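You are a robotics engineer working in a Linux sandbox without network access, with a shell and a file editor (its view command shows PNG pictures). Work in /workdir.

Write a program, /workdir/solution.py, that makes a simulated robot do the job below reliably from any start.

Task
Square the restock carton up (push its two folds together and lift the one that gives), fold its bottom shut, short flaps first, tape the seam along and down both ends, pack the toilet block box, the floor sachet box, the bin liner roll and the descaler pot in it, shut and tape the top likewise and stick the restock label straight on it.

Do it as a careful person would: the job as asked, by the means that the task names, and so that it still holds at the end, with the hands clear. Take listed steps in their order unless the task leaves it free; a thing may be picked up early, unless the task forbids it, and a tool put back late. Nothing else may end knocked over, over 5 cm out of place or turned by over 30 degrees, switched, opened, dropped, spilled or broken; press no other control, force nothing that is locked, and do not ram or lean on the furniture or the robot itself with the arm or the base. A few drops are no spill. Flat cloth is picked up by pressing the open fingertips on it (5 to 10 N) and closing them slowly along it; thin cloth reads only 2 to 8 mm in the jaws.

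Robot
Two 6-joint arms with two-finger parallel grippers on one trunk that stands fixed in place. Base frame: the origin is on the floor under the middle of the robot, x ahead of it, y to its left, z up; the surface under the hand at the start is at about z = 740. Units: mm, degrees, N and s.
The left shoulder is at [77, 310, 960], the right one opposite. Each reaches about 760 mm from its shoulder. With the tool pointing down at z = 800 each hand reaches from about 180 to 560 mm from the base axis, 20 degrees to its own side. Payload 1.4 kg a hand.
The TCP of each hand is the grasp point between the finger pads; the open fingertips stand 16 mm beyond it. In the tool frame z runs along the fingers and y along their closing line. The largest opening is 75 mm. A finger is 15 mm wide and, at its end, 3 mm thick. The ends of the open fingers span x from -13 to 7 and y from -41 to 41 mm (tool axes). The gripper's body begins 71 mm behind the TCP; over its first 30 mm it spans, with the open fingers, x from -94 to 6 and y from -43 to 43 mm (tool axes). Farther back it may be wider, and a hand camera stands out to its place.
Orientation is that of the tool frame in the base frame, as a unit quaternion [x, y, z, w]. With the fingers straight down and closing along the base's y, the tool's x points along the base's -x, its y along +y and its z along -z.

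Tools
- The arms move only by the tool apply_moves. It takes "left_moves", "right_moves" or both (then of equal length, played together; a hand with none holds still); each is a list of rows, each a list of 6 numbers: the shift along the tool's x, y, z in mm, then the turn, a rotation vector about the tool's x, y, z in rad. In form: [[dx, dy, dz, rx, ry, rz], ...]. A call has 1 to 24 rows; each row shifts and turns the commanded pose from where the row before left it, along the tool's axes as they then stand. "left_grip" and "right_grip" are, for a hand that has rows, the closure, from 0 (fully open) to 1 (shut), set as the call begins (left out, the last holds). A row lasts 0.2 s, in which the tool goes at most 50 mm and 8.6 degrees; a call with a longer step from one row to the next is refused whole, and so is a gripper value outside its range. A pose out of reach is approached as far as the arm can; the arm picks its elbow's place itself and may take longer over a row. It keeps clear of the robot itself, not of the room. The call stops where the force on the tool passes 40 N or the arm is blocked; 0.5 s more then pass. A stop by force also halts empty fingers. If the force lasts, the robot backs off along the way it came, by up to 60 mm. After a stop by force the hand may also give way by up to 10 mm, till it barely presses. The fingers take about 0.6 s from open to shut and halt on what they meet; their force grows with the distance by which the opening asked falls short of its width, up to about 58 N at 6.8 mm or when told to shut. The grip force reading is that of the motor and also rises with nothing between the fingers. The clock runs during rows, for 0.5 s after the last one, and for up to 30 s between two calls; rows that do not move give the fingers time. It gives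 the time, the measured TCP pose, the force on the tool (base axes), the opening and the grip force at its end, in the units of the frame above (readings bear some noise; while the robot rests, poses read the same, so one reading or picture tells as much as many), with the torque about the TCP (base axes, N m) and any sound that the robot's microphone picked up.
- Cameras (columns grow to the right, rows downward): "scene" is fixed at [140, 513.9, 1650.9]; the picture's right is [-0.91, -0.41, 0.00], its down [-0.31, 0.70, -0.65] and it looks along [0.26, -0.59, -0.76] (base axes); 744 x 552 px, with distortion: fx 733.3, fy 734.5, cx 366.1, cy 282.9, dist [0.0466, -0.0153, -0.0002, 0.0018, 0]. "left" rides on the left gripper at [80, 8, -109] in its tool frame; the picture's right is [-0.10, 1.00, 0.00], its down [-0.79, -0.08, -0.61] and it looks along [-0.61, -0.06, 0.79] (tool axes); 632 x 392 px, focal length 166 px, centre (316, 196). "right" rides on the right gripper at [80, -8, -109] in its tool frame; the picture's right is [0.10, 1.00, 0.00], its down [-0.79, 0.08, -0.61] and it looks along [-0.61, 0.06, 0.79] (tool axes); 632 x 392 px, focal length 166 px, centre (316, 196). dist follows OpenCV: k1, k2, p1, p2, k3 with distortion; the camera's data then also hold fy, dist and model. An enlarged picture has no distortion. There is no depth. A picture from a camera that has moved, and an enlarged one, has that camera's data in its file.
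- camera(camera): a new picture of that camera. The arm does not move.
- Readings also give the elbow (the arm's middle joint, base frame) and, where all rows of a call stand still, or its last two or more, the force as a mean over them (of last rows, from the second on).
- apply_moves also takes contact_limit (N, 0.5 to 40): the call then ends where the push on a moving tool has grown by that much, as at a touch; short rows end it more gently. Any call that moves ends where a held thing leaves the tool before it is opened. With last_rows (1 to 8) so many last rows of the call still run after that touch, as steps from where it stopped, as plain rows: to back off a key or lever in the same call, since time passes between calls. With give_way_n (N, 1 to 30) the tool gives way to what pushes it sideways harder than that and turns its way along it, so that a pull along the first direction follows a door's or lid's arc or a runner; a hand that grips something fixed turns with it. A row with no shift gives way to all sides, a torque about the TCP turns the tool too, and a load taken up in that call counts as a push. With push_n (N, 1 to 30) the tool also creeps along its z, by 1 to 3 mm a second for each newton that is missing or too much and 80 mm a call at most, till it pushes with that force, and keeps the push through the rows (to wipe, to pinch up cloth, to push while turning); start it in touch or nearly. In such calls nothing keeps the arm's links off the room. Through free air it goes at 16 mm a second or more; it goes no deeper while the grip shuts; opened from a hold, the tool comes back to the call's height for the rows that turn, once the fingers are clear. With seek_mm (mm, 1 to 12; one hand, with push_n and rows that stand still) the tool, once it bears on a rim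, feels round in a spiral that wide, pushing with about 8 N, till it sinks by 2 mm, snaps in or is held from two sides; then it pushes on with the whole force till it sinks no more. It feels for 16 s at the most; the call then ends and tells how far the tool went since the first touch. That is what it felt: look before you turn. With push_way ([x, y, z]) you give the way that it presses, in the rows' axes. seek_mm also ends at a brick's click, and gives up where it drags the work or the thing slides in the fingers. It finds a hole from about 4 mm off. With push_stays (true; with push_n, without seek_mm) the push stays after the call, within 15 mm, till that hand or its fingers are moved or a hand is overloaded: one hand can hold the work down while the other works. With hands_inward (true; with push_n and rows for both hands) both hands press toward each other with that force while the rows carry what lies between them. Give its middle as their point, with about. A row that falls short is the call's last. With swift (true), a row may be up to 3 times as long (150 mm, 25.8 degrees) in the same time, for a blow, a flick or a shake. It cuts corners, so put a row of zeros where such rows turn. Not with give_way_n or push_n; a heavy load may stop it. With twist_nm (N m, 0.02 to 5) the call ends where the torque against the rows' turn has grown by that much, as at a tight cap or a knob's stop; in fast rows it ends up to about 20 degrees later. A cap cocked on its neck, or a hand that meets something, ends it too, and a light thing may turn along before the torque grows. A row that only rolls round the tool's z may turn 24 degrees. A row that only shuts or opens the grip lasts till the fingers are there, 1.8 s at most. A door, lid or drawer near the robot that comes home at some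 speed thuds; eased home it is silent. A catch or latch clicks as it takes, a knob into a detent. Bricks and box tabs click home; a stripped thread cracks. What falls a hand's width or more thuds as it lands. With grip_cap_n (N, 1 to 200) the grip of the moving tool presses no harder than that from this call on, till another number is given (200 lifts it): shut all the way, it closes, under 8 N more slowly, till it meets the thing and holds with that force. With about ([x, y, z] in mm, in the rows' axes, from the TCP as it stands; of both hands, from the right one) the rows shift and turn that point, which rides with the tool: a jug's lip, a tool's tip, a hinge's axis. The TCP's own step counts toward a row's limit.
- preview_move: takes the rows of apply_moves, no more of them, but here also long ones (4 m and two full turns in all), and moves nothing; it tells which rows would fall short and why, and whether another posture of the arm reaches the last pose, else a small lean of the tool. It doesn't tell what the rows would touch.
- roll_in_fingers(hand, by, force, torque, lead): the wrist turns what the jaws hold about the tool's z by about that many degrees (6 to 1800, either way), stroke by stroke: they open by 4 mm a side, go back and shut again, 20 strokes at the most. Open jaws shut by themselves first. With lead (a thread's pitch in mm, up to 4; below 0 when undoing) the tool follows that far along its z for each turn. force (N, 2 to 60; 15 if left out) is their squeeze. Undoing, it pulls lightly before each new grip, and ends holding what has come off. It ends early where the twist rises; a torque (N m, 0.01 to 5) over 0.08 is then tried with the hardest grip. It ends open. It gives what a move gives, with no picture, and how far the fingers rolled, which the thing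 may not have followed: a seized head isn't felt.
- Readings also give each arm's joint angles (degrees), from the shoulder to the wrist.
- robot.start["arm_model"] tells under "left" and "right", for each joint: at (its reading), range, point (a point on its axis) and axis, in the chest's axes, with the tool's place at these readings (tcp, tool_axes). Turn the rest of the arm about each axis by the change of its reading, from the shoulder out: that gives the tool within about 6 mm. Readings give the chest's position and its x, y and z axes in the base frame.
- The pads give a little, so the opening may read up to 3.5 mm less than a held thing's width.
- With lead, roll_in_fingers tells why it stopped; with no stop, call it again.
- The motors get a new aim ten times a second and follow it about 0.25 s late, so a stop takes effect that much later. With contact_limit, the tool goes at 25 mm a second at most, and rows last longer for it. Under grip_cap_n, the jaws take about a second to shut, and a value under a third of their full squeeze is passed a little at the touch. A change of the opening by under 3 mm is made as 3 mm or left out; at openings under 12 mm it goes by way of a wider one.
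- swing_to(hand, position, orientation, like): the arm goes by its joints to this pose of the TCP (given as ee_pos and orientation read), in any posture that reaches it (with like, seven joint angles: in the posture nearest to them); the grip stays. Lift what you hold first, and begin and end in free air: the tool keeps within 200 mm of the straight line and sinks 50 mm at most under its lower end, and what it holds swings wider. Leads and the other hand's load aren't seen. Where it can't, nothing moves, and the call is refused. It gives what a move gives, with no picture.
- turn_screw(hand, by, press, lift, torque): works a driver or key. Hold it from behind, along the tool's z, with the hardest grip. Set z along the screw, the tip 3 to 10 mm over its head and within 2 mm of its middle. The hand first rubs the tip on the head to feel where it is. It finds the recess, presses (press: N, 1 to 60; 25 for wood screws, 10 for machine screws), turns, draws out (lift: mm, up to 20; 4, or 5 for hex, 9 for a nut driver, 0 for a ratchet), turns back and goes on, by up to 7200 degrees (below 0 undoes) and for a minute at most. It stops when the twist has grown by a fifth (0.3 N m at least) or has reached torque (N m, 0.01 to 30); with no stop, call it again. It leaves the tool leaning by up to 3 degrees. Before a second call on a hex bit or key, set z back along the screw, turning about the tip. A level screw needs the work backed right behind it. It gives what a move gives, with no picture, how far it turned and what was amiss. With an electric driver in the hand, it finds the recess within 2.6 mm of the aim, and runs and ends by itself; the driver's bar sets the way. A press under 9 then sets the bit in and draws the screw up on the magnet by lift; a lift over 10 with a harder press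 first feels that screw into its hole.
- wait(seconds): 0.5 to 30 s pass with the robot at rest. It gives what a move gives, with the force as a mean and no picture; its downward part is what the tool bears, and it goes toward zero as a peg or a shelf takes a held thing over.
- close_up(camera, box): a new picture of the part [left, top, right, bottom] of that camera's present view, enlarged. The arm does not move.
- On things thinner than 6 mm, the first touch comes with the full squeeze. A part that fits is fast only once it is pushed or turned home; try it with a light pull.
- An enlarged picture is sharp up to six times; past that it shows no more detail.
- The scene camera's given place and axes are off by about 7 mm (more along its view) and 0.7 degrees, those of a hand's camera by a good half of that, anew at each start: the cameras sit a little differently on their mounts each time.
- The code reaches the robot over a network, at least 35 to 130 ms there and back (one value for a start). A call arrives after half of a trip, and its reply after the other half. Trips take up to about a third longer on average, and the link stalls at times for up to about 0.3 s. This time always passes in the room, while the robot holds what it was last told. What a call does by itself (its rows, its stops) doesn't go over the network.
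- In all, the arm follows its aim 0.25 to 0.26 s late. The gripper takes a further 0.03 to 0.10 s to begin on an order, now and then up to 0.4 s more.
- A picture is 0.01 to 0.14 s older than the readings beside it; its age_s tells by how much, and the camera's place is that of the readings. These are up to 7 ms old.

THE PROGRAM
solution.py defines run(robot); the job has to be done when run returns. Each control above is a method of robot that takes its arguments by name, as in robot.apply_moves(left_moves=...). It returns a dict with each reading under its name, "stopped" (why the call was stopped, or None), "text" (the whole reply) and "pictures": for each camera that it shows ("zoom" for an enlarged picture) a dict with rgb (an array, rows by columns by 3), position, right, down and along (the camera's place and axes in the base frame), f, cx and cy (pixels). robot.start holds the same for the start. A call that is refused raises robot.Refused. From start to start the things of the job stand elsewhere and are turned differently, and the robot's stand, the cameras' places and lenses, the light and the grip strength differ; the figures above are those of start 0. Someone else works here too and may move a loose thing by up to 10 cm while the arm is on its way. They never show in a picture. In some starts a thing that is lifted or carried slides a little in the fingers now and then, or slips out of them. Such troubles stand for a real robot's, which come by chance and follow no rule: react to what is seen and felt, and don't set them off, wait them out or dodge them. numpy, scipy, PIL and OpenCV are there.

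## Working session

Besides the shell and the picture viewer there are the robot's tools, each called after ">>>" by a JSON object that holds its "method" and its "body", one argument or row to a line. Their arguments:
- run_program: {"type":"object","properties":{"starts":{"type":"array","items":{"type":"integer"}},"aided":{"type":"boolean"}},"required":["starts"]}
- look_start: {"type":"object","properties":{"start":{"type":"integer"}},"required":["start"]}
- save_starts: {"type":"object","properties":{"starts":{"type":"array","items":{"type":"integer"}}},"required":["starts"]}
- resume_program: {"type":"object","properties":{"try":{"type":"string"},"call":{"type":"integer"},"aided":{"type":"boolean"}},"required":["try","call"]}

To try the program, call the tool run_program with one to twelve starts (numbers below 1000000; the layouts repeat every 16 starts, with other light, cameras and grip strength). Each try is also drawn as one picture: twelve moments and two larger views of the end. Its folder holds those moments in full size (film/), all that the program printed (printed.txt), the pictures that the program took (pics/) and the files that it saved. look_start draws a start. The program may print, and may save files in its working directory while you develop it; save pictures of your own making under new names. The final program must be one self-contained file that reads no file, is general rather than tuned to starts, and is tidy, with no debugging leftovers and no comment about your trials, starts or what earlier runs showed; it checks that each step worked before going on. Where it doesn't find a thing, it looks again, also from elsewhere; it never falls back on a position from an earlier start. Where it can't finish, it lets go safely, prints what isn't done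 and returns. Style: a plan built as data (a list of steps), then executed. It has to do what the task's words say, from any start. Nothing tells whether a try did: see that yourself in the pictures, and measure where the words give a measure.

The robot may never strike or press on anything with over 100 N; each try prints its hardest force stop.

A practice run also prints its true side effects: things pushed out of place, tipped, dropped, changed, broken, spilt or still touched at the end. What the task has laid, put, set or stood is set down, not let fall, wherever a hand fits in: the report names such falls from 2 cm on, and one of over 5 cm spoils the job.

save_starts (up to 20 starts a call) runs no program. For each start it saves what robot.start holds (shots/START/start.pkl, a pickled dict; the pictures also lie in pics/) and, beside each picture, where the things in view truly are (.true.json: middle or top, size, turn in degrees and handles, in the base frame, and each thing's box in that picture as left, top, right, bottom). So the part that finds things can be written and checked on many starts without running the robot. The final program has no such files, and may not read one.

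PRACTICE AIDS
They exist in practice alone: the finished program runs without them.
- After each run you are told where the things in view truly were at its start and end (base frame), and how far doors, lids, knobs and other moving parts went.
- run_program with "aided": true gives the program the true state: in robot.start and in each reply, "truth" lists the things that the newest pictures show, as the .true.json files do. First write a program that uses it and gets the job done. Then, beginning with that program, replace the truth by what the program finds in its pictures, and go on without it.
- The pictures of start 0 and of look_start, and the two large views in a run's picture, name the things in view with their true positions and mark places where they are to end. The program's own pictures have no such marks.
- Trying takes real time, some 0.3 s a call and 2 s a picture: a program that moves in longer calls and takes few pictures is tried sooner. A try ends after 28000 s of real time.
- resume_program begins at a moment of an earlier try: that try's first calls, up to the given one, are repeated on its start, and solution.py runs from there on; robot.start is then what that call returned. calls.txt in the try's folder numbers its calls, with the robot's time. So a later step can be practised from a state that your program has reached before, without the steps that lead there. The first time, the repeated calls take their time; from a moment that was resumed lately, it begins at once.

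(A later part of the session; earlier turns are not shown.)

```bash
cd /workdir && cat job.py
```

```text
from scene import *


class Opening(Carrying):
    """Making room, squaring the carton up and turning it."""

    def shove(self, name, goal, grips, force):
        """Move a thing over the table with two fingertips, each pressing at a point of it in a direction."""
        path = np.array([between(self.at[name], goal, t) for t in np.r_[0, np.linspace(0, 1, 5), 1]])
        gaps = np.r_[28, np.zeros(5), 28][:, None]
        tracks, pushes = {}, {}
        for arm, (point, way) in zip(self.arms, grips):
            ways = path[:, :3, :3] @ way
            others = [[self.left.body(T, 0, 55)] for T in tracks[self.left]] if tracks else [
                [block(T, (400, 600, 2000), [point[0] - 250, 0, 0])] for T in path]
            shapes = [self.shape(T) + other for T, other in zip(path, others)]
            tracks[arm] = self.stroke(arm, place(path, point) - gaps * ways, shapes, arm.hand(0, 30), f'move the {name}', STANCES[:, :, 2] @ ways[3] * 2)
            pushes[arm] = force * ways
        for arm in self.arms:
            self.reach(arm, tracks[arm][0], 0)
        self.move({arm: track[1] for arm, track in tracks.items()}, mm=8)
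        self.move({arm: track[1:6] for arm, track in tracks.items()}, {arm: push[1:6] for arm, push in pushes.items()}, mm=12, deg=4)
        self.move({arm: track[[5, 6]] for arm, track in tracks.items()}, {arm: np.zeros((2, 3)) for arm in self.arms}, mm=10)
        self.at[name] = goal
        self.watch('shoved', 700, goal[:3, 3])
        self.look(name, 50, 20)

    def move_carton(self, goal):
        self.shove('carton', goal, [([side * (LONG / 2 + 4), 0, 20], [-side, 0, 0]) for side in (1, -1)], 8)

    def squaring(self, flat, *but):
        """For each hand: the best track along which to open a flat carton, the point that does it, and its score."""
        along, near = flat[:3, 0], flat[:3, 1]
        inward, away, flip = grid([24, 30, 36, 43], np.arange(-10, 51, 6), [1, -1])
        arc = np.array([0, 30, 60, 90, 115, 140])
        paths = {self.left: [[FOLD_A + 12, 0, 1], [FOLD_A - 5, 0, 1]],
                 self.right: np.r_[[[FOLD_C - 22, 0, 0]], np.c_[FOLD_B - 175 * cos(arc), 0 * arc, 7 + 165 * sin(arc)]]}
        plans = {}
        for arm, path in paths.items():
            way = -UP - arm.side * np.outer(np.tan(np.radians(inward)), along) - np.outer(np.tan(np.radians(away)), near)
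            point = TIP - np.outer(flip, [0, 20, 0]) * (arm is self.right)
            tracks = pose(place(flat, path), axes(way, flip[:, None] * near)[:, None], point[:, None])
            scores = arm.rate(tracks, [[TRUNK, *self.room('flat carton', *but)]] * len(path), arm.hand(40 * (arm is self.right), 35))
            liking = -np.abs(away - 16) / 80 - np.abs(inward - (43 if arm is self.left else 30)) / 25
            k = np.argmax(np.where(scores > 0, scores.clip(None, 1) + liking, scores - 9))
            plans[arm] = tracks[k], point[k], scores[k]
        return plans

    def choose_station(self, *but):
        """The spot nearest to the arms' favourite where the carton has room to stand and turn."""
        spots = np.transpose(grid(np.arange(400, 490, 10), np.arange(-190, -80, 10), [TABLE + 20]))
        lack = (140 - self.inside(spots)).clip(0) + (185 - clearance(spots[:, None] + [NONE, 40 * UP], 0, self.room('flat carton', *but)[1:])).clip(0)
        self.station = spots[np.argmin(2 * lack + np.linalg.norm(spots[:, :2] - STATION, axis=1)), :2]

    def squaring_place(self):
        """The pose nearest to the flat carton's own at which both hands reach its folds well."""
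        flat = self.at['flat carton']
        x, y, turn = grid(*[np.arange(-200, 201, 25)] * 2, np.arange(-45, 46, 15))
        poses = pose(flat[:3, 3] + np.c_[x, y, 0 * x], spin(UP, turn) @ flat[:3, :3])
        rim = dotted(rectangle(FOLD_C, FOLD_A, -136, 136, 4), 60)[0]
        away = np.linalg.norm(place(poses, rim) - place(flat, rim), axis=-1).mean(1)
        free = clearance(place(poses, rim), 0, self.room('flat carton', *GOODS)[1:]) > 25
        free = free & (self.inside(place(poses, rim)).min(1) > -20) | (away < 1)
        for goal in poses[free][np.argsort(away[free])]:
            if min(score for _, _, score in self.squaring(goal, *GOODS).values()) > (0.5 if np.allclose(goal, flat) else 1.1):
                return goal
        raise Failed('there is no place to square the carton up')

    def make_room(self):
        """Choose where the carton is to stand, clear the goods from there and slide the flat carton within reach."""
        self.choose_station(*GOODS)
        flat, goal = self.at['flat carton'], self.squaring_place()
        self.note('station', self.station, 'flat', step(flat, goal))
        keep_out = self.keep_out() + [self.left.body(self.squaring(goal, *GOODS)[self.left][0][0], 0, 15)]
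        keep_out += [block(between(flat, goal, t), (440, 300, 200), [-80, 0, 0]) for t in np.linspace(0, 1, 4)]
        box = self.facing(self.station, UPRIGHT, PACKING)
        for name in [*GOODS] * 2:
            balls = LOADS[name].balls
            if clearance(place(self.at[name], balls[:, :3]), balls[:, 3], keep_out) < -5:
                way = self.staging(name, box, keep_out, 0.45)
                if way[0] > 0.15:
                    self.carry(name, *way)
        self.choose_station()
        if not np.allclose(goal, flat):
            self.shove('flat carton', goal, [([x, 0, 12], -UP) for x in (70, -90)], 7)

    def square_up(self):
        """Push the two folds together, lift the one that gives, and bend the walls over till they stay square."""
        left, right = self.arms
        plans = self.squaring(self.at['flat carton'])
        self.note('square', 'both', 'score', min(plan[2] for plan in plans.values()))
        if min(score for _, _, score in plans.values()) <= 0:
            raise Failed('the hands cannot reach the folds')
        for arm, (track, _, _) in plans.items():
            self.reach(arm, shifted(track[0], 70 * UP), 40 * (arm is right))
        self.confirm('flat carton')
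        flat, right.point = self.at['flat carton'], plans[right][1]
        along = flat[:3, 0]

        def to(arm, point):
            return pose(point, plans[arm][0][0, :3, :3], arm.point)

        def arc(angles, lower=0):
            angles, lower = np.asarray(angles), np.asarray(lower)
            return to(right, fold + np.outer(172 - 172 * cos(angles) - 0.5 * lower, along) + np.outer(172 * sin(angles) - lower, UP))

        def squeeze(force, track):
            track = np.reshape(track, (-1, 4, 4))
            self.move({left: [left.aim] * len(track), right: track}, {left: -force * along - 8 * UP, right: force * along}, mm=4)
            if np.linalg.norm(right.working - place(right.aim, right.point)) > 12 + force:
                raise Failed('a fingertip has slipped off its fold')
            return np.linalg.norm(left.working - right.working)

        spots = {left: place(flat, [FOLD_A + 11, 0, 0]), right: place(flat, [FOLD_C - 16, 0, 0])}
        self.move({arm: to(arm, spot + np.outer([25, 8], UP)) for arm, spot in spots.items()}, mm=10)
        self.move({arm: to(arm, spot) for arm, spot in spots.items()}, dict.fromkeys(self.arms, -2 * UP), mm=3)
        table = right.working[2]
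        self.note('table', left.working, right.working)
        if max(table, left.working[2]) > TABLE + 12:
            raise Failed('a fingertip has not come down on the table')
        self.move({left: to(left, left.working), right: to(right, right.working + 6 * UP)}, {left: -8 * UP, right: NONE})
        fold = np.r_[(left.working - (FOLD_A - FOLD_C + 4) * along)[:2], table + 5]
        self.go(right, to(right, fold), mm=4)
        self.go(right, to(right, fold + 3 * along), push=3 * along, mm=4)
        fold, hardest = right.working - 1.5 * along, min(20, right.strength(along))
        for rise in np.array([7, 6, 8, 5, 8.8]) - self.attempt % 3:
            fold[2], miss = table + rise, 0
            for _ in range(4):
                self.go(right, to(right, fold - 7 * along - miss * UP), push=NONE, mm=3)
                self.go(right, shifted(right.aim, 9 * along), mm=2)
                self.note(rise, right.working - fold)
                if abs(right.working[2] - fold[2]) < 1:
                    break
                miss += 0.8 * (right.working[2] - fold[2])
            squeeze(4, right.aim)
            shut = squeeze(10, to(right, right.working - 1.5 * along + UP))
            squeeze(hardest, shifted(right.aim, 10 * UP))
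            self.go(right, arc([8, 14]), mm=4)
            span = squeeze(10, arc([22, 30]))
            self.watch('lifted', 600, flat[:3, 3] - 85 * along)
            self.note(shut, span)
            if span < shut - 7:
                break
            squeeze(4, arc([20, 10, 0]))
        else:
            raise Failed('the flat carton does not give')
        flat = shifted(flat, along * ((left.working - flat[:3, 3]) @ along - FOLD_A))
        angles = np.arange(35, 91, 5)
        forces = np.interp(angles, [35, 60, 90], [7, 4, 3])[:, None] * along
        self.move({left: [left.aim] * len(angles), right: arc(angles, np.interp(angles, [35, 80], [0, 20]))},
                  {left: -forces - 6 * UP, right: forces - 3 * UP}, mm=15)
        self.move({left: left.aim, right: right.aim}, {left: NONE, right: along - 12 * UP})
        self.go(left, [shifted(left.aim, 20 * along + 25 * UP), shifted(left.aim, 130 * along + 170 * UP)])
        self.watch('pressed', 600, flat[:3, 3] + 80 * UP)
        self.go(right, shifted(arc(np.arange(95, 141, 5), 18), -10 * along), push=-5 * UP, mm=10)
        self.watch('over', 600, flat[:3, 3] + 80 * UP)
        self.go(right, shifted(arc(np.arange(135, 84, -5), 18), -10 * along), push=-2 * UP, mm=15)
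        self.go(right, [shifted(right.aim, 25 * UP - 8 * along), shifted(right.aim, 55 * UP - 50 * along)], push=NONE, mm=12)
        right.point = TIP
        del self.at['flat carton']
        self.box, self.corner = pose(place(flat, [-45, 0, WIDE / 2]), axes(flat[:3, 1], along)), 82
        self.look('carton', 50, 15)

    def stand_up(self, goal):
        """Tip the carton, which lies open toward the robot, upright by its upper long flap."""
        arm, start = self.right, self.box
        edge = np.array([0, WIDE / 2 + 2, TABLE - goal[2, 3]])
        here = pose(place(start, edge), start[:3, :3])
        there = pose(place(goal, edge), goal[:3, :3] @ spin([1, 0, 0], -90))
        pivots = np.array([here] * 4 + [shifted(here, 22 * UP), shifted(there, 22 * UP)] + [there] * 5)
        skew, flip = grid(np.arange(-45, 46, 15), [1, -1])
        corners = np.transpose(grid([-122, 122], [-87], [edge[2], 50]))
        plans = []
        for tip, top in zip(*grid([28, 36, 45], [62, 70, 80, 90])):
            angles = np.r_[0, 0, tip / 2, tip, tip, 50, 50, top, (top + 90) / 2, 90, 90]
            boxes = pivots @ pose(NONE, spin([1, 0, 0], angles), edge)
            loose = spin([-1, 0, 0], angles - angles.clip(tip, top))
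            jaws = loose @ (spin([0, 1, 0], skew) @ axes(-UP, flip[:, None] * [1, 0, 0]))[:, None]
            tracks = boxes @ pose([-WIDE / 2 * cos(self.corner), -WIDE / 2, RIM[3] + 62], jaws)
            tracks[:, [0, -1]] = tracks[:, [0, -1]] @ pose(-55 * UP)
            scores = arm.rate(tracks, [[TRUNK, *self.room(), *self.shape(T)[:-2]] for T in boxes], arm.hand(50))
            scores = np.minimum(scores, 0.5 + clearance(place(boxes, corners), 0, self.room()[1:]).min() / 30)
            merit = np.where(scores > 0, scores.clip(None, 0.8) - np.abs(skew) / 200 + (tip + top) / 150, scores - 9)
            plans.append((merit.max(), tracks[merit.argmax()], top))
        merit, track, top = max(plans, key=lambda plan: plan[0])
        self.note('stand up', 'right', 'score', merit, 'top', top, 'z', track[0, :3, 2].round(1))
        if merit < -1:
            raise Failed('the right hand cannot reach to stand the carton up')
        self.park(self.left)
        self.reach(arm, track[0], 60)
        track[:5] = self.confirm('carton', [arm]) @ track[:5]
        self.go(arm, track[1:4], mm=11)
        self.go(arm, arm.aim, width=0)
        self.watch('pinched')
        if not 1 < arm.width < 7:
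            raise Failed('the flap is not in the jaws')
        self.go(arm, track[4:7], mm=15, deg=4)
        self.go(arm, track[7], mm=10, deg=3)
        self.watch('tipped')
        self.go(arm, arm.aim, width=18)
        self.go(arm, track[8:10], mm=10)
        self.go(arm, arm.aim, width=44)
        self.go(arm, shifted(track[10], 10 * UP), mm=14)
        self.box, self.corner = goal, 90 if self.lower == SHUT else 86
        self.look('carton', 40, 15)

    def turn_over(self):
        """Clamp the carton between the hands by its end walls, give it a quarter turn and set it down on its side."""
        left, right = self.arms
        start = self.box @ pose(NONE, spin([1, 0, 0], 180))
        goal = self.facing(self.station + [35, 0], TABLE + WIDE / 2 + 2, 85)
        seam = start[:3, 0]
        part = np.r_[0, 0, 0, np.linspace(0, 1, 7), 1, 1]
        heights = np.r_[start[2, 3] + np.array([0, 0, 22, 38, 46, 46, 46, 42, 34, 22]), goal[2, 3] - 2, goal[2, 3]]
        spots = start[:2, 3] + part[:, None] * (goal[:2, 3] - start[:2, 3])
        turns = spin(UP, wrap(heading(goal[:3, 0]) - heading(seam)) * part) @ spin(seam, 90 * part)
        boxes = pose(np.c_[spots, heights], turns @ start[:3, :3])
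        shapes = [carton(T, STRAIGHT, SHUT) for T in boxes]
        inward = -boxes[:, :3, 0]
        reach = -inward * np.r_[LONG / 2 + 28, np.full(10, LONG / 2 + 5), LONG / 2 + 28][:, None]
        drives, pivots = place(boxes, [0, -30, 0]) + reach, place(boxes, [0, -58, 0]) - reach
        twist, first, last = grid(np.arange(0, 360, 15), np.arange(-40, 51, 10), np.arange(-40, 51, 10))
        across = (turns @ (spin(seam, twist) @ UP)[:, None, :, None])[..., 0]
        lean = (first[:, None] + (last - first)[:, None] * part)[..., None]
        R = axes(cos(lean) * inward - sin(lean) * across, across)
        drive = self.best(left, pose(drives, R, TIP), shapes, left.hand(75, 30), 'turn the carton')
        pivot = self.best(right, pose(pivots, STANCES[:, None], TIP), shapes,
                          right.hand(0, 50), 'turn the carton', STANCES[:, :, 2] @ -inward[5] / 3)
        self.reach(left, drive[0], 75)
        self.reach(right, pivot[0], 0)
        self.move({left: drive[1], right: pivot[1]}, mm=8)
        self.move({left: drive[1], right: pivot[1]}, {left: 8 * inward[1], right: -8 * inward[1]})
        self.move({left: drive[2:-2], right: pivot[2:-2]}, {left: 8 * inward[2:-2], right: -8 * inward[2:-2]}, mm=15, deg=4)
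        self.watch('turned')
        self.move({left: drive[-2], right: pivot[-2]}, mm=10)
        self.move({left: drive[-2], right: pivot[-2]}, {left: NONE, right: NONE})
        self.move({left: drive[-1], right: pivot[-1]}, mm=10)
        self.box, self.upper, self.lower = boxes[-1], STRAIGHT, SHUT
        self.watch('set down')
        self.look('carton', 50, 15)


class Closing(Opening):
    """Folding and taping the upper end of the carton."""

    def flap_frame(self, k, angle):
        """Frame on the crease of an upper flap, in the carton's axes: z up the flap, x out of its outer face."""
        out = level([0, 180, 90, -90][k])
        hinge = pose(out * (LONG, WIDE)[k // 2] / 2 + UP * RIM[k], axes(UP, out))
        return hinge @ pose(NONE, spin([0, -1, 0], angle))

    def flap_point(self, k, angles, radii, along=0):
        """Where a fingertip lies on the outside of an upper flap at these angles, and the flap's outward normals."""
        frames = self.box @ shifted(self.flap_frame(k, angles), [along, 0, 0])
        return frames[:, :3, 3] + 5 * frames[:, :3, 0] + np.reshape(radii, (-1, 1)) * frames[:, :3, 2], frames[:, :3, 0]

    def fold_short(self):
        """Bend both short flaps in, so far that they spring back to lie nearly flat."""
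        angles = np.r_[-15, np.linspace(0, 124, 10)]
        shapes = [self.shape(upper=(max(a, 0) + 10, max(a, 0) + 10, *self.upper[2:])) for a in angles]
        tracks, pushes = {}, {}
        for k, arm in enumerate(self.arms):
            beyond = block(self.box, (300, 300, 2000), [-arm.side * 130, 0, 0])
            points, normals = self.flap_point(k, angles, np.interp(angles, [0, 90], [70, 64]))
            others = [[self.left.body(T, 0)] for T in tracks[self.left]] if k else [[beyond]] * len(angles)
            tracks[arm] = self.stroke(arm, points, [s + o for s, o in zip(shapes, others)], arm.hand(0, 30), 'fold a short flap')
            pushes[arm] = -normals * np.interp(angles, [0, 15, 60, 100], [0, 3.5, 7, 5])[:, None]
        for arm in self.arms:
            self.reach(arm, tracks[arm][0], 0)
        self.move({arm: track[1:] for arm, track in tracks.items()}, {arm: f[1:] for arm, f in pushes.items()}, mm=8)
        self.watch('short in')
        self.move({arm: shifted(arm.aim, 75 * UP + 10 * arm.side * self.box[:3, 0]) for arm in self.arms}, dict.fromkeys(self.arms, NONE), mm=15)
        self.upper = (68, 68, 0, 0)
        self.watch('free')
        self.look('carton')

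    def pinch_track(self, k, angles, boxes, others):
        """Poses in which the left hand holds the end of a long flap at these angles; first and last stand back."""
        side = 1 if k == 2 else -1
        skew, flip = grid(np.arange(30, 91, 10), [1, -1])
        jaws = spin([side, 0, 0], skew) @ axes(-UP, flip[:, None] * [0, 1, 0])
        tracks = boxes @ self.flap_frame(k, np.array(angles)) @ pose([0, -100 * side, 64], jaws)[:, None]
        tracks[:, [0, -1]] = tracks[:, [0, -1]] @ pose(-60 * UP)
        shapes = [self.shape(T, (90, 90, *self.upper[2:])) for T in boxes]
        shapes = [shape[:3 * k + 1] + shape[3 * k + 2:] + more for shape, more in zip(shapes, others)]
        return self.best(self.left, tracks, shapes, self.left.hand(24, 20), 'bend a long flap')

    def pinch_flap(self, T):
        self.go(self.left, T, mm=15)
        self.go(self.left, T, width=0)
        if not 1 < self.left.width < 7:
            raise Failed('the flap is not in the jaws')

    def fold_near(self):
        """Hold both short flaps down with the right hand while the left bends the near flap over them
        and draws the carton round by it."""
        left, right, box = self.left, self.right, self.box
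        goal = self.facing(self.station, box[2, 3], TAPING)
        head = np.arange(-20, 21, 5)
        bar = pose(place(box, [56, -15, RIM[0] + 2]), leaning(heading(box[:3, 0]) + head, 39, 180), TIP)
        bar = self.best(right, shifted(bar[:, None], np.outer([50, 0], UP)), [self.shape(upper=(115, 115, 0, -60))] * 2,
                        right.hand(0, 20), 'hold the short flaps', -np.abs(head) / 20)
        boxes = np.array([box] * 6 + [between(box, goal, 0.5)] + [goal] * 3)
        track = self.pinch_track(2, [0, 0, 20, 38, 66, 38, 38, 38, 57, 57], boxes, [[right.body(bar[1], 0)]] * 4 + [[]] * 6)
        self.reach(left, track[0], 50)
        self.reach(right, bar[0], 0)
        self.pinch_flap(track[1])
        self.go(left, track[1], push=-7 * UP)
        self.go(right, bar[1], push=-3 * UP, mm=8)
        self.go(left, track[2:4], push=-6 * UP, mm=6, deg=3)
        self.go(right, shifted(bar[1] @ pose(-20 * UP), 80 * UP), push=NONE, mm=12)
        self.go(left, track[4], push=-5 * UP, mm=6, deg=3)
        self.watch('bent')
        self.go(left, track[5], push=NONE, mm=8, deg=4)
        self.go(left, track[6:8], mm=10, deg=3)
        self.box, self.corner = goal, 90
        self.go(left, track[8], push=-5 * UP, mm=6, deg=3)
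        self.upper = (88, 88, 55, 0)
        self.watch('turned')
        self.look('carton', arms=[right])
        angles = np.r_[30, 45, 57, 70, 80, 90]
        points, normals = self.flap_point(2, angles, 64, -70)
        forces = -normals * np.array([0, 0, 3, 5, 6, 9])[:, None]
        shapes = [self.shape(upper=(90, 90, max(a, 55) + 8, 0)) + [left.body()] for a in angles]
        near = self.stroke(right, points, shapes, right.hand(0, 20), 'fold a long flap')
        self.reach(right, near[0], 0)
        self.go(right, near[1:3], push=forces[1:3], mm=8)
        self.go(left, left.aim, push=NONE, width=30)
        self.go(left, track[9], mm=12)
        self.go(right, near[3:], push=forces[3:], mm=8)
        self.upper = (90, 90, 90, 0)
        self.watch('near shut')

    def fold_far(self):
        """Bend the far flap in and shut it with the open left hand, which then bears on both sides of the seam."""
        left, right = self.arms
        self.look('carton', arms=[left])
        box = self.box
        track = self.pinch_track(3, [0, 0, 25, 50, 70, 50, 36, 36], np.array([box] * 8), [[right.body()]] * 8)
        self.reach(left, track[0], 50)
        self.pinch_flap(track[1])
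        self.go(left, track[2:5], push=np.outer([-5, -5, -5], UP), mm=6, deg=3)
        self.watch('bent')
        self.go(left, track[5:7], push=NONE, mm=8, deg=4)
        self.go(left, left.aim, width=30)
        self.go(left, track[7], mm=12)
        self.upper = (90, 90, 90, 36)
        angles = np.r_[10, 30, 45, 60, 75, 90]
        points, normals = self.flap_point(3, angles, 64, 85)
        tilt, flip = grid(np.arange(0, 61, 10), [0, 180])
        tracks = pose(points + 22 * box[:3, 1] - 2 * normals, leaning(heading(box[:3, 0]) + 180, tilt, flip)[:, None], TIP)
        track = self.best(left, tracks, [self.shape(upper=SHUT) + [right.body()]] * 6, left.hand(44, 25), 'hold the flaps')
        forces = -normals * np.array([0, 0, 2.5, 5, 6.5, 10])[:, None]
        self.reach(left, track[0], 44)
        self.go(left, track[1:], push=forces[1:], mm=8)
        self.move({left: left.aim, right: right.aim}, {left: -15 * UP, right: NONE})
        self.go(right, shifted(right.aim, 40 * UP), mm=12)
        self.upper = SHUT
        self.watch('held')
        self.look('carton', arms=[right])

    def roll(self, path, hold, cant=0):
        """Lead the gun's roller along rows of (x, z, lean, push along the seam, push down), while the left
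        hand keeps the carton where it is."""
        left, right, seam = self.left, self.right, self.box[:3, 0]
        x, z, lean, along, down = np.transpose(path)
        self.move({right: gun_pose(self.box, x, z, lean, cant) @ TAPING_GRIP, left: [left.aim] * len(x)},
                  {right: np.outer(along, seam) - np.outer(down, UP), left: -np.outer(0.65 * along, seam) - hold * UP}, mm=7, deg=3)
        self.roller(path[-1])

    def tape(self):
        """Roll one strip up the near end wall, along the seam and down the far end wall, and cut it there."""
        left, right, box, rest = self.left, self.right, self.box, self.at['tape gun']
        self.fetch('tape gun', right, TAPING_GRIP)
        right.point = place(np.linalg.inv(TAPING_GRIP), NONE)
        self.reach(right, gun_pose(box, -160, -60, 80) @ TAPING_GRIP)
        self.roll([(-134, -60, 80, 0, 0), (-133, -60, 80, 5, 0), (-133, -12, 80, 5, -0.7)], 15)
        self.roll([(-133, -4, 82, 1.5, -0.7), (-130, 6, 84, 1, -0.5), (-122, 11, 87, 0.7, 0), (-114, 11, 90, 0.5, 0.5)], 15)
        self.roll([(-114, 11, 90, 0, 7), (10, 11, 95, 0.5, 7)], 12)
        ahead = [(10, 10, 95), (60, 10, 110), (112, 10, 128), (144, 0, 145), (134, -20, 155), (134, -62, 155), (140, -60, 115)]
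        bodies = [right.body(gun_pose(box, *row) @ TAPING_GRIP, berth=70) for row in ahead]
        x, k = grid([20, 60, 95], np.flatnonzero(STANCES[:, 2, 2] < -0.5))
        spots = pose(place(box, np.c_[x, 0 * x - 55, 0 * x + TOP + 2]), STANCES[k], TIP)
        hold = self.best(left, spots[:, None], [self.shape() + bodies], left.hand(0, 30), 'hold the carton', -x / 200)[0]
        self.go(left, left.aim, push=NONE)
        self.go(left, shifted(left.aim, 25 * UP + 10 * box[:3, 0]), mm=10)
        self.reach(left, shifted(hold, 25 * UP), 0)
        self.go(left, hold, mm=8)
        self.go(left, hold, push=-8 * UP)
        self.watch('half')
        self.roll([(114, 11, 128, 0.5, 7), (114, 11, 130, 0.5, 1)], 8)
        self.roll([(128, 11, 136, 0, 0.5), (143, 2, 145, 0, 0), (143, -18, 155, 0, 0)], 12, 3)
        self.roll([(136, -18, 155, 0, 0), (134, -18, 155, -4.5, 0), (134, -64, 155, -4.5, 0.5)], 15, 3)
        for lean in (130, 122, 114):
            self.roll([(max(136, 122 + 12 * cos(lean) + 28.6 * sin(lean)), -62, lean, -4.5, 0)], 15)
            if 'snap' in self.heard:
                break
        self.roll([(140, -60, lean, 0, 0), (160, -50, 125, 0, 0), (165, 35, 115, 0, 0)], 5)
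        self.go(left, left.aim, push=NONE)
        self.go(left, shifted(left.aim, 40 * UP), mm=10)
        self.watch('taped')
        self.park(left)
        self.set_down('tape gun', right, TAPING_GRIP, [shifted(rest @ TAPING_GRIP, 65 * UP), rest @ TAPING_GRIP], 38)
        self.look('carton', 40, 15)


class Job(Closing):
    """The whole job."""

    def labelling(self, box):
        """The best way to lay the label on the carton at this pose: its score, the arm and the grip."""
        tilt, skew, flip = grid([15, 22, 29, 36], np.arange(-45, 46, 15), [1, -1])
        grips = pose([0, -40, 0], spin(UP, skew) @ axes(np.c_[0 * tilt, cos(tilt), -sin(tilt)], flip[:, None] * [1, 0, 0]), TIP)
        picks, puts, ways = self.at['label'] @ grips, box @ LABEL_PLACE @ grips, []
        room = [[TRUNK, *self.room(), *self.shape(box)]] * 3
        for arm in self.arms:
            scores = np.minimum(*[arm.rate(np.stack([T @ pose(-50 * UP), T, shifted(T, 70 * UP)], 1), room, arm.hand(width, bare))
                                  for T, width, bare in ((picks, 24, 30), (puts, 10, 50))])
            scores = np.where(scores > 0, scores.clip(None, 0.9) - np.abs(skew) / 100 - np.abs(tilt - 25) / 100, scores - 1)
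            ways.append((scores.max(), arm, grips[scores.argmax()]))
        return max(ways, key=lambda way: way[0])

    def present(self):
        """Move the carton to where a hand can lay the label on it."""
        x, y, turn = grid([-40, 0, 40], [-80, -40, 0], [75, 90, 105])
        boxes = pose(np.c_[self.station + np.c_[x, y], 0 * x + UPRIGHT], spin(UP, turn))
        rim = place(boxes, dotted(rectangle(-122, 122, -87, 87, 0), 60)[0])
        boxes = boxes[(clearance(rim, 0, self.room()[1:]) > 20) & (self.inside(rim).min(1) > 0)]
        merits = [self.labelling(box)[0] - np.linalg.norm(step(self.box, box) * [1, 1, 1, 0, 0, 100]) / 600 for box in boxes]
        if merits and max(merits) > self.labelling(self.box)[0] + 0.1:
            self.move_carton(boxes[np.argmax(merits)])

    def rub(self, arm, points, others, force):
        """Press a fingertip along a line of points on the carton's top."""
        points = place(self.box @ LABEL_PLACE, np.c_[points, np.zeros(len(points))])
        spots = pose(points, STANCES[STANCES[:, 2, 2] < -0.6][:, None], TIP)
        track = self.best(arm, spots, [self.shape() + others] * len(points), arm.hand(0, 30), 'rub the label')
        self.reach(arm, shifted(track[0], 30 * UP), 0)
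        self.go(arm, track[0], mm=10)
        self.go(arm, track[0], push=-force * UP)
        self.go(arm, track, mm=12)

    def lift_off(self, arm):
        self.go(arm, arm.aim, push=NONE)
        self.go(arm, shifted(arm.aim, 40 * UP), mm=12)

    def stick_label(self):
        score, arm, grip = self.labelling(self.box)
        self.note('label', arm.name, 'score', score, grip[:3, 2])
        if score < -1:
            raise Failed('no hand can bring the label to the carton')
        other = self.other(arm)
        self.park(other)
        self.reach(arm, self.at['label'] @ grip @ pose(-50 * UP), 26)
        self.confirm('label', [arm])
        pick, put = self.at['label'] @ grip, self.box @ LABEL_PLACE @ grip
        self.go(arm, pick, mm=10)
        self.settle(arm, place(pick, TIP))
        self.go(arm, arm.aim, width=0)
        self.watch('pinched', 300, pick[:3, 3], arm.name)
        self.go(arm, shifted(pick, 90 * UP), mm=6)
        self.watch('peeled', 400, pick[:3, 3])
        self.watch('peeled2', 300, arm.tip, arm.name)
        x, y = grid([-30, 0, 30], [0, 40])
        arm.held = np.c_[place(np.linalg.inv(grip), np.c_[x, y, -35 - y / 2]), np.full(6, 25)]
        self.reach(arm, shifted(put, 95 * UP))
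        arm.held = NOTHING
        self.watch('over', 400)
        self.go(arm, shifted(put, 30 * UP), mm=8)
        self.watch('near', 400)
        self.go(arm, put, mm=6)
        self.watch('laid', 400)
        self.rub(other, [(0, 35), (0, 10)], [arm.body()], 6)
        self.go(arm, arm.aim, width=12)
        self.go(arm, put @ pose(-50 * UP), mm=8)
        self.watch('let go', 400)
        self.park(arm)
        self.lift_off(other)
        self.rub(other, [(0, 0), (0, -48), (30, -48), (30, 48), (-30, 48), (-30, -48)], [], 6)
        self.lift_off(other)
        self.park(other)
        self.watch('rubbed', 400)


PLAN = [
    ('make room', Job.make_room),
    ('square the carton up', Job.square_up),
    ('stand it on its top flaps', lambda job: job.stand_up(job.facing(job.station, ON_FLAPS, FOLDING))),
    ('lay the tape gun ready', Job.ready_gun),
    ('fold the short bottom flaps', Job.fold_short),
    ('fold the near bottom flap', Job.fold_near),
    ('fold the far bottom flap', Job.fold_far),
    ('tape the bottom', Job.tape),
    ('lay the carton on its side', Job.turn_over),
    ('stand it on its bottom', lambda job: job.stand_up(job.facing(job.station, UPRIGHT, PACKING))),
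    ('pack the goods', Job.pack),
    ('fold the short top flaps', Job.fold_short),
    ('fold the near top flap', Job.fold_near),
    ('fold the far top flap', Job.fold_far),
    ('tape the top', Job.tape),
    ('put the tape gun back', Job.return_gun),
    ('turn the carton for the label', Job.present),
    ('stick the label on', Job.stick_label)]
```

```bash
cd /workdir && cat carton.py scene.py
```

```text
from sight import *
from typing import NamedTuple
# ---------------------------------------------------------------- the carton
LONG, WIDE, FLAP, BOARD, TOP = 240.0, 170.0, 85.0, 4.0, 53.0
INSIDE = -44.0
UPRIGHT, ON_FLAPS = TABLE + TOP, TABLE + 136      # heights of its middle
STATION = np.array([445, -130])     # where both arms work best on it
FOLDING, PACKING, TAPING = 75, 77, 112      # its seam's turns from the line to the right shoulder
LABEL_PLACE = pose([0, 25, TOP + 3], spin(UP, 180))
STRAIGHT, SHUT = (0, 0, 0, 0), (90, 90, 90, 90)
TABLE_TOP = np.array([325.0, 600.0])
RIM = (46.5, 46.5, 51.0, 51.0)      # creases of the flaps, from the middle of the walls


def carton(T, upper=(0, 0, 0, 0), lower=(0, 0, 0, 0), corner=90):
    """The opened carton as blocks. T lies in its middle, x along the seam, z toward the `upper` flaps,
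    whose angles (0 straight, 90 shut) are given in the order +x, -x, +y, -y."""
    blocks = []
    for k, out in enumerate(level(np.array([corner - 90, corner + 90, 90, -90]))):
        middle = (-1) ** k * (level(0) * LONG if k < 2 else level(corner) * WIDE) / 2
        length = WIDE if k < 2 else LONG
        blocks.append(block(T @ pose(middle, axes(UP, out)), (BOARD, length + BOARD, 2 * RIM[k])))
        for way, angle in ((UP, upper[k]), (-UP, lower[k])):
            along = cos(angle) * way - sin(angle) * out
            frame = pose(middle + way * RIM[k], axes(along, cos(angle) * out + sin(angle) * way))
            blocks.append(block(T @ frame, (BOARD, length - 6, FLAP), UP * FLAP / 2))
    return blocks


def carton_model(T, upper, lower, corner):
    """The look of the opened carton, lying or standing on the table as T says."""
    blocks = carton(np.eye(4), upper, lower, corner)
    faces = [centre + rectangle(-y, y, -z, z, side * x)[:, [2, 0, 1]] @ R.T for centre, R, (x, y, z) in blocks for side in (-1, 1)]
    x, y = grid(*[np.arange(-210, 211, 35)] * 2)
    ground = place(np.linalg.inv(T), np.c_[T[0, 3] + x, T[1, 3] + y, 0 * x + TABLE])
    ground = ground[clearance(ground[:, None], 0, blocks) < 110]
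    return Model(faces, [('card', np.concatenate([filled(face)[::2] for face in faces])), ('table', ground)], blocks)


FLOOR = block(pose([500, 0, TABLE - 500]), (3000, 3000, 1000))
GUN = np.array([(0, 0, c, 12) for c in (-17, 0, 17)] + [(-12, 22, c, 7) for c in (-20, 20)]
               + [(a, b, c, 14) for a, b in ((-25, 8), (-50, 14)) for c in (-15, 15)]
               + [(-105 + 25 * cos(t), 59 + 25 * sin(t), 0, 33) for t in range(0, 360, 60)]
               + [(a, 33.5, 0, 18) for a in (-175, -200, -225, -255, -280)], float)
HANDLE = np.array([-235, 33.5, 0])
GUN_MIDDLE = np.array([-130, 45, 0])


def gun_grip(along, lean, flip):
    """The tool on the handle, in the gun's frame (x to the roller, y to the roll's side); flip 1 has the camera ahead."""
    return pose([along, HANDLE[1], 0], axes([sin(lean), 0, -cos(lean)], [flip, 0, 0]))


TAPING_GRIP = gun_grip(-195, 12, 1)


def gun_pose(box, x, z, gam, cant=0):
    x, z, gam = np.asarray(x, float), np.asarray(z) + TOP, np.asarray(gam, float)
    R = spin(UP, cant) @ spin([0, 1, 0], gam) @ np.array([[1, 0, 0], [0, 0, 1.], [0, -1, 0]])
    return box @ pose(np.stack([x, 0 * gam, z], -1), R)


class Good(NamedTuple):
    size: tuple
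    slot: tuple         # its place in the carton
    turns: tuple        # the ways in which it may lie there


GOODS = {'toilet block box': Good((100, 52, 40), (50, -36), (0, 180)),
         'floor sachet box': Good((85, 48, 36), (-58, -38), (-14, 0, 14, 166, 180, 194)),
         'bin liner roll': Good((120, 44, 36), (42, 26), (0, 180)),
         'descaler pot': Good((52, 52, 41), (-62, 27), tuple(range(0, 360, 20)))}


class Load(NamedTuple):
    balls: np.ndarray   # spheres that fill it
    width: float        # between the jaws
    squeeze: float
    weight: float
    middle: np.ndarray


def balls(length, width, height):
    x, y = grid(np.linspace(-1, 1, 4) * (length - height) / 2, np.array([-1, 1]) * (width - height) / 2)
    return np.c_[x, y, 0 * x, 0 * x + height / 2]


LOADS = {'tape gun': Load(GUN, 22, 200, 4.2, GUN_MIDDLE),
         **{name: Load(balls(*good.size), good.size[1], 25, 1.0, NONE) for name, good in GOODS.items()}}


def packet(size, colour):
    """A printed box with a coloured stripe along one side of its top."""
    x, y, z = np.array(size) / 2
    sides = np.array([[(a, b, z), (a, b, -z)] for a in (-x, x) for b in (-y, y)])
    return Model([rectangle(-x, x, -y, y, z), rectangle(-x, x, y - 15, y, z), rectangle(-x, x, -y, y, -z), *sides],
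                 [(colour, filled(rectangle(-x, x, y - 15, y, z))), ('white', filled(rectangle(-x, x, -y, y - 15, z)))],
                 [block(np.eye(4), size)])


def slanted(outline):
    return outline @ spin([1, 0, 0], 54).T


FOLD_A, FOLD_B, FOLD_C = 120.0, -120.0, -290.0      # along the flat carton: left fold, hinge under it, right fold
LABEL, FEEDER = rectangle(-45.5, 45.5, -57, 57, 0), rectangle(-59, 59, -33, 85, -1)
LEAFLET = slanted(rectangle(-210, 210, -164, 164, 0))
MODELS = {
    'toilet block box': packet(GOODS['toilet block box'].size, 'blue'),
    'floor sachet box': packet(GOODS['floor sachet box'].size, 'green'),
    'bin liner roll': Model([rectangle(-59, 59, -22, 22, 0), *[np.array([(x, -14, 13), (x, 0, 18), (x, 14, 13)]) for x in (-30, 30)]],
                            [('yellow', filled(rectangle(-30, 30, -18, 18, 10))),
                             *[('dark', filled(rectangle(x, x + 28, -18, 18, 10))[::2]) for x in (-60, 32)]]),
    'descaler pot': Model([circle(0, 0, 26, 20.5)], [('red', filled(circle(0, 0, 26, 20.5))), ('red', filled(circle(0, 0, 26, 17)))]),
    'label': Model([LABEL, FEEDER[1:]], [('white', filled(LABEL)), ('dark', dotted(FEEDER[1:] * 0.92, 16)[0])]),
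    'tape gun': Model([circle(-105, 59, 54, 24), circle(-105, 59, 37, 26), rectangle(-295, -175, 22.5, 44.5, 16), circle(0, 0, 12, 27)],
                      [('red', filled(circle(-105, 59, 37, 26))), ('orange', circle(-105, 59, 46, 24)),
                       ('red', filled(rectangle(-295, -175, 22.5, 44.5, 16))), ('dark', circle(0, 0, 6, 27)[::3])]),
    'flat carton': Model([rectangle(FOLD_C, -53, -136, 136, 10), rectangle(-47, FOLD_A, -131.5, 131.5, 8)],
                         [('card', filled(rectangle(FOLD_C, FOLD_A, -134, 134, 8))),
                          ('table', dotted(rectangle(FOLD_C - 18, FOLD_A + 18, -152, 152, 0), 70)[0])]),
    'table': Model([rectangle(-325, 325, -600, 600, 0)], [('table', dotted(rectangle(-300, 300, -570, 570, 0), 90)[0])]),
    'leaflet': Model([LEAFLET], [('white', dotted(LEAFLET * 0.95, 50)[0]), ('table', dotted(LEAFLET[:2] - [0, 25, 0], 50)[0])])}

SOLIDS = {  # size, centre and slant of the blocks that fill each thing
    **{name: [(good.size, NONE, 0)] for name, good in GOODS.items()},
    'label': [((120, 118, 75), (0, 26, -38.5), 0), ((91, 26, 1), (0, -45, -1), 0)],
    'tape gun': [((104, 104, 50), (-105, 59, -4), 0), ((125, 24, 44), (-235, 33.5, -7), 0), ((64, 40, 54), (-20, 8, -2), 0)],
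    'flat carton': [((410, 270, 9), (-85, 0, 2), 0)],
    'leaflet': [((424, 332, 60), (0, 0, -31), 54)],
    'table': [((100, 3000, 2000), (385, 0, 0), 0)]}
SEARCH = {  # where a thing is sought at first: middle, heading, and how far off each may be
    'table': ((580, -260, TABLE), -15, (160, 200), 40),
    'leaflet': ((680, -300, TABLE + 132.6), -100, (240, 280), 50),
    'label': ((660, 50, LABEL_HEIGHT), -100, (180, 260), 80),
    'tape gun': ((500, -600, TABLE + 29), 0, (330, 220), 70),
    'flat carton': ((440, -150, TABLE + 2), 85, (180, 220), 70),
    **{name: ((460, 130, TABLE + good.size[2] / 2), 0, (280, 300), 180) for name, good in GOODS.items()}}
from carton import *



class Scene(Sight):
    """The robot with what it knows of the things on the table."""

    def __init__(self, robot):
        super().__init__(robot)
        self.at, self.packed = {}, {}
        self.station = self.gun_home = None
        self.upper = self.lower = (0, 0, 0, 0)
        self.corner, self.attempt = 90, 0

    @property
    def box(self):
        return self.at['carton']

    @box.setter
    def box(self, T):
        self.at['carton'] = T

    def room(self, *but):
        """The table and all things on it but the opened carton and those named, as obstacles."""
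        return [FLOOR] + [block(T @ pose(NONE, spin([1, 0, 0], slant)), size, centre) for name, T in self.at.items()
                          if name not in but for size, centre, slant in SOLIDS.get(name, ())]

    def shape(self, T=None, upper=None):
        if 'carton' not in self.at:
            return []
        return carton(self.box if T is None else T, self.upper if upper is None else upper, self.lower, self.corner)

    def model(self, name):
        return carton_model(self.box, self.upper, self.lower, self.corner) if name == 'carton' else MODELS[name]

    def locate(self, name, views, reach, swing):
        """Fit a thing to the views, near where it is thought to be; False if they do not bear it out."""
        others = self.room(name)[1:] + (self.shape() if name != 'carton' else [])
        T, shares = self.model(name).fit(views, self.at[name], reach, swing * (name != 'descaler pot'), others)
        self.sighted(name, views, T, shares)
        good = shares[0] > 0.35 and shares[1] > 0.15 if name in ('table', 'carton') else shares[0] > 0.55 and shares[1] > 0.25
        if good:
            self.at[name] = T
        return good

    def outline(self, name):
        return place(self.at[name], self.model(name).edges[::3])

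    def look(self, name, reach=30, swing=12, arms=None):
        """Bring a camera to a thing and find it; if need be from other sides and farther afield."""
        rays, views = [], []
        for attempt in range(4):
            points = self.outline(name)
            far = 150 + 0.55 * np.ptp(points, axis=0).max() + 0.5 * reach
            plans = {arm: self.lookout(arm, points.mean(0), far, self.room() + self.shape(), rays) for arm in arms or self.arms}
            arm = max(plans, key=lambda arm: plans[arm][2])
            if plans[arm][2] > -5:
                rays.append(plans[arm][1])
                self.travel(arm, plans[arm][0], self.room() + self.shape())
            views = views[-2:] + self.glance(points, reach)
            if views and self.locate(name, views, reach, swing):
                return
            reach, swing = max(reach, 130), max(swing, 45)
        raise Failed(f'the {name} is not to be found')

    def confirm(self, name, arms=None):
        """Glance at a thing from where the hands are. Returns the small motion by which it is off its former place."""
        before = self.at[name]
        views = self.glance(self.outline(name), arms=arms)
        if not (views and self.locate(name, views, 14, 6)):
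            self.look(name, 130, 45, arms)
            raise Failed(f'the {name} was not where it had been')
        return self.at[name] @ np.linalg.inv(before)

    def take_stock(self):
        """Calibrate the arms and find all things."""
        views = self.survey()
        for name, (middle, turn, reach, swing) in SEARCH.items():
            self.at[name] = pose(np.array(middle), spin(UP, turn))
            if not self.locate(name, views[::2] if name in GOODS else views, reach, swing):
                self.look(name, max(reach), swing)


    def best(self, arm, tracks, obstacles, hand, what, liking=0):
        """The track with the most room, of candidates (N, K, 4, 4) with a list of obstacles for each moment."""
        scores = arm.rate(tracks, [[TRUNK, *self.room(), *more] for more in obstacles], hand)
        k = np.argmax(np.where(scores > 0, scores + liking, scores - 9))
        self.note(what, arm.name, 'score', scores[k], 'room', arm.joints(tracks[k])[1].min().round(), 'z', tracks[k, 0, :3, 2].round(1))
        if scores[k] <= 0:
            raise Failed(f'the {arm.name} hand cannot reach to {what}')
        return tracks[k]

    def stroke(self, arm, points, obstacles, hand, what, liking=0):
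        track, score = arm.stroke(points, [[TRUNK, *self.room(), *more] for more in obstacles], hand, liking)
        self.note(what, arm.name, 'score', score, 'z', track[0, :3, 2].round(1), track[-1, :3, 2].round(1))
        if score <= 0:
            raise Failed(f'the {arm.name} hand cannot reach to {what}')
        return track

    def reach(self, arm, goal, width=None, but=None):
        self.travel(arm, goal, self.room(but) + self.shape(), width)

    def park(self, arm):
        if arm.side * arm.tip[1] < 380 or arm.tip[2] < 950:
            self.reach(arm, pose([300, 450 * arm.side, 1000], leaning(20 * arm.side, 15, 0)))

    def settle(self, arm, point):
        """Make up for the joints' friction, till the tool's working point is at this place."""
        for _ in range(2):
            miss = point - arm.working
            if np.abs(miss).max() > 0.8:
                self.go(arm, shifted(arm.aim, miss.clip(-6, 6)))

    def inside(self, points):
        """How far points lie inside the table's edges."""
        return (TABLE_TOP - np.abs(place(np.linalg.inv(self.at['table']), points)[..., :2])).min(-1)

    def facing(self, spot, height, turn):
        """The upright carton at a spot, its seam turned this far from the line to the right shoulder."""
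        return pose([*spot[:2], height], spin(UP, heading(spot[:2] - np.array([60, -300])) + turn))


class Carrying(Scene):
    """Picking things up and setting them down."""

    @staticmethod
    def grips(name):
        """Poses of the tool, in a thing's frame, in which the jaws take it by its sides, and how handy they are."""
        if name == 'tape gun':
            lean, flip = grid(np.arange(15, 51, 7), [1, -1])
            return np.array([gun_grip(-200, *pair) for pair in zip(lean, flip)]), -lean / 300
        length, width, height = GOODS[name].size
        offsets, turns = (np.linspace(-1, 1, 5), [0, 180]) if length > width else ([0], np.arange(0, 360, 20))
        cants = [-20, 0, 20] if name == 'bin liner roll' else [0]
        along, lean, cant, turn = grid(np.multiply(offsets, 0.35 * (length - width)), np.arange(-48, 49, 8), cants, turns)
        points = np.c_[along, 0 * along, height / 2 - 12 + np.abs(cant) / 10]
        R = spin(UP, turn) @ spin([1, 0, 0], cant) @ leaning(0, lean, 0)
        return pose(points, R), -np.abs(along) / 80 - np.abs(lean) / 300 - np.abs(cant) / 100

    def on_table(self, arm, name, spots, grips):
        """Scores of coming down on a thing at these spots in these grips."""
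        down = (spots[:, None] @ grips).reshape(-1, 4, 4)
        return arm.rate(np.stack([shifted(down, 60 * UP), down], 1), [[TRUNK, *self.room(name), *self.shape()]] * 2,
                        arm.hand(LOADS[name].width + 22)).reshape(len(spots), -1)

    def free_spots(self, name, xs, ys, turns, keep_out):
        """Poses in which a thing could lie on the table, clear of all else."""
        x, y, turn = grid(xs, ys, turns)
        spots = pose(np.c_[x, y, 0 * x + self.at[name][2, 3]], spin(UP, turn))
        balls = LOADS[name].balls
        body = place(spots, balls[:, :3])
        clear = clearance(body, balls[:, 3], self.room(name)[1:] + self.shape()) > 28
        return spots[clear & (clearance(body, balls[:, 3], keep_out) > 5) & ((self.inside(body) - balls[:, 3]).min(1) > 10)]

    def transfer(self, name, spots, worth, arms):
        """The best way to bring a thing to one of these spots: its score, the arm, the grip and the spot."""
        grips, liking = self.grips(name)
        order = np.argsort(-worth)[:80]
        ways = [(-1, None, None, None)]
        for arm in arms if len(spots) else ():
            picks = self.on_table(arm, name, self.at[name][None], grips)[0]
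            ks = np.argsort(-picks.clip(None, 1) - liking)[:24]
            both = np.minimum(self.on_table(arm, name, spots[order], grips[ks]), picks[ks]).clip(None, 1)
            least = np.minimum(both, worth[order, None])
            i, k = np.unravel_index(np.argmax(least + (both + worth[order, None]) / 4 + liking[ks]), both.shape)
            ways.append((least[i, k], arm, grips[ks[k]], spots[order[i]]))
        return max(ways, key=lambda way: way[0])

    def fetch(self, name, arm, grip):
        """Take a thing and lift it."""
        load = LOADS[name]
        self.reach(arm, shifted(self.at[name] @ grip, 65 * UP), min(load.width + 34, 75))
        self.confirm(name, [arm])
        down = self.at[name] @ grip
        self.go(arm, [shifted(down, 45 * UP), down], width=min(load.width + 24, 75), mm=12)
        self.go(arm, down, width=0, grip_cap_n=load.squeeze)
        self.watch('gripped', 400, self.at[name][:3, 3])
        if abs(arm.width - load.width + 2) > 6:
            raise Failed(f'the {name} is not in the jaws')
        inside = np.linalg.inv(grip)
        arm.held, arm.weight = np.c_[place(inside, load.balls[:, :3]), load.balls[:, 3]], (load.weight, place(inside, load.middle))
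        del self.at[name]
        self.go(arm, shifted(down, 60 * UP), mm=15)

    def set_down(self, name, arm, grip, way, opening=24):
        """Lower a held thing along tool poses, let it go and draw back the same way."""
        self.reach(arm, way[0])
        self.go(arm, [*way[1:-1], shifted(way[-1], 25 * UP)], mm=18)
        self.go(arm, way[-1], mm=9)
        arm.held, arm.weight, arm.point = NOTHING, (0.0, NONE), TIP
        self.go(arm, way[-1])
        self.watch('lowered', 400, way[-1][:3, 3])
        self.go(arm, way[-1], width=min(LOADS[name].width + opening, 75), grip_cap_n=200)
        self.at[name] = way[-1] @ np.linalg.inv(grip)
        self.go(arm, way[-2::-1], mm=18)

    def carry(self, name, score, arm, grip, spot):
        self.note('carry', name, 'score', score, *(() if arm is None else (arm.name, spot[:2, 3].round(), round(heading(spot[:3, 0])))))
        if score <= 0:
            raise Failed(f'there is no place to put the {name}')
        self.park(self.other(arm))
        self.fetch(name, arm, grip)
        self.set_down(name, arm, grip, [shifted(spot @ grip, 65 * UP), spot @ grip])

    def in_carton(self, arm, name, grips, box):
        """Tracks that lower a good in these grips to its place in the carton, and their scores."""
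        (_, width, height), (x, y), turns = GOODS[name]
        turn, cant, top = grid(turns, [0, 5, 10], [0, 20, 40])
        foot = [x, y, INSIDE] + np.outer(sin(cant) * width / 2, UP)
        spots = box @ pose(foot, spin([1, 0, 0], cant * np.sign(y)) @ spin(UP, turn), -UP * height / 2)
        down = spots[:, None] @ grips
        middle = box[:3, 3] - place(box, [x, y, 0])
        outward = np.cross(box[:3, 3] - [60, 300 * arm.side, box[2, 3]], UP)
        levels = (215, 0.5, 1), (165, 0.5, 0.6), (110, 0.3, 0.1), (55, 0.05, 0), (0, 0, 0)
        tracks = np.stack([pose(down[..., :3, 3] + rise * UP + inward * middle, spin(outward, part * top)[:, None] @ down[..., :3, :3])
                           for rise, inward, part in levels], 2)
        obstacles = [[TRUNK, *self.room(name, 'flat carton'), *carton(box, (-9,) * 4, SHUT)]] * len(levels)
        scores = arm.rate(tracks.reshape(-1, len(levels), 4, 4), obstacles, arm.hand(width + 6)).reshape(len(spots), -1)
        best = (scores - cant[:, None] / 100 - top[:, None] / 400).argmax(0), np.arange(len(grips))
        return tracks[best], scores[best] + 0.15

    def staging(self, name, box, keep_out, least=-1.0):
        """The best way to bring a good to a free spot from where one hand can put it in the carton."""
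        grips, (length, width, _) = self.grips(name)[0], GOODS[name].size
        spots = self.free_spots(name, np.arange(260, 640, 45), np.arange(-455, 420, 45), np.arange(0, 180 if length > width else 1, 20), keep_out)
        onward = least - np.linalg.norm(spots[:, :3, 3] - self.at[name][:3, 3], axis=1) / 4000
        for arm in self.arms:
            scores = self.in_carton(arm, name, grips, box)[1]
            ks = np.argsort(-scores)[:16]
            if len(spots) and scores.max() > 0:
                onward = np.maximum(onward, np.minimum(self.on_table(arm, name, spots, grips[ks]), scores[ks]).max(1))
        return self.transfer(name, spots, onward, self.arms)

    def packing(self, name):
        """The best way to bring a good straight into the carton: its score, the arm, the grip and the track."""
        grips, liking = self.grips(name)
        ways = []
        for arm in self.arms:
            tracks, scores = self.in_carton(arm, name, grips, self.box)
            scores = np.minimum(scores, self.on_table(arm, name, self.at[name][None], grips)[0])
            k = np.argmax(scores + liking)
            ways.append((scores[k], arm, grips[k], tracks[k]))
        return max(ways, key=lambda way: way[0])

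    def pack(self):
        while loose := [name for name in GOODS if name in self.at]:
            ways = {name: self.packing(name) for name in loose}
            name = max(ways, key=lambda name: ways[name][0])
            score, arm, grip, track = ways[name]
            if score < 0.3:
                detours = {name: self.staging(name, self.box, []) for name in loose}
                other = max(detours, key=lambda name: detours[name][0])
                if detours[other][0] > score + 0.1 or score <= 0:
                    self.carry(other, *detours[other])
                    continue
            self.note('pack', name, 'score', score, arm.name)
            self.park(self.other(arm))
            self.fetch(name, arm, grip)
            self.set_down(name, arm, grip, track, 7)
            self.packed[name] = self.at.pop(name)
            self.watch('packed')

    def ready_gun(self):
        """Lay the tape gun so that the right hand can take it in the grip that it needs for taping."""
        name, right = 'tape gun', self.right
        self.gun_home = self.at[name]
        if self.on_table(right, name, self.gun_home[None], TAPING_GRIP[None]).max() < 0.6:
            spots = self.free_spots(name, np.arange(300, 720, 30), np.arange(-660, -300, 30), np.arange(-20, 90, 10), self.keep_out(45))
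            worth = self.on_table(right, name, spots, TAPING_GRIP[None])[:, 0].clip(None, 1)
            worth -= np.linalg.norm(place(spots, GUN_MIDDLE) - place(self.gun_home, GUN_MIDDLE), axis=1) / 600
            self.carry(name, *self.transfer(name, spots, worth, [right]))

    def return_gun(self):
        name = 'tape gun'
        if np.linalg.norm(place(self.at[name], GUN[:, :3]) - place(self.gun_home, GUN[:, :3]), axis=1).max() > 25:
            self.carry(name, *self.transfer(name, self.gun_home[None], np.ones(1), [self.right]))

    def keep_out(self, more=0):
        """The room that the carton needs about its station."""
        return [(np.array([[*self.station, TABLE + 20]]), np.array([195.0 + more]))]
```

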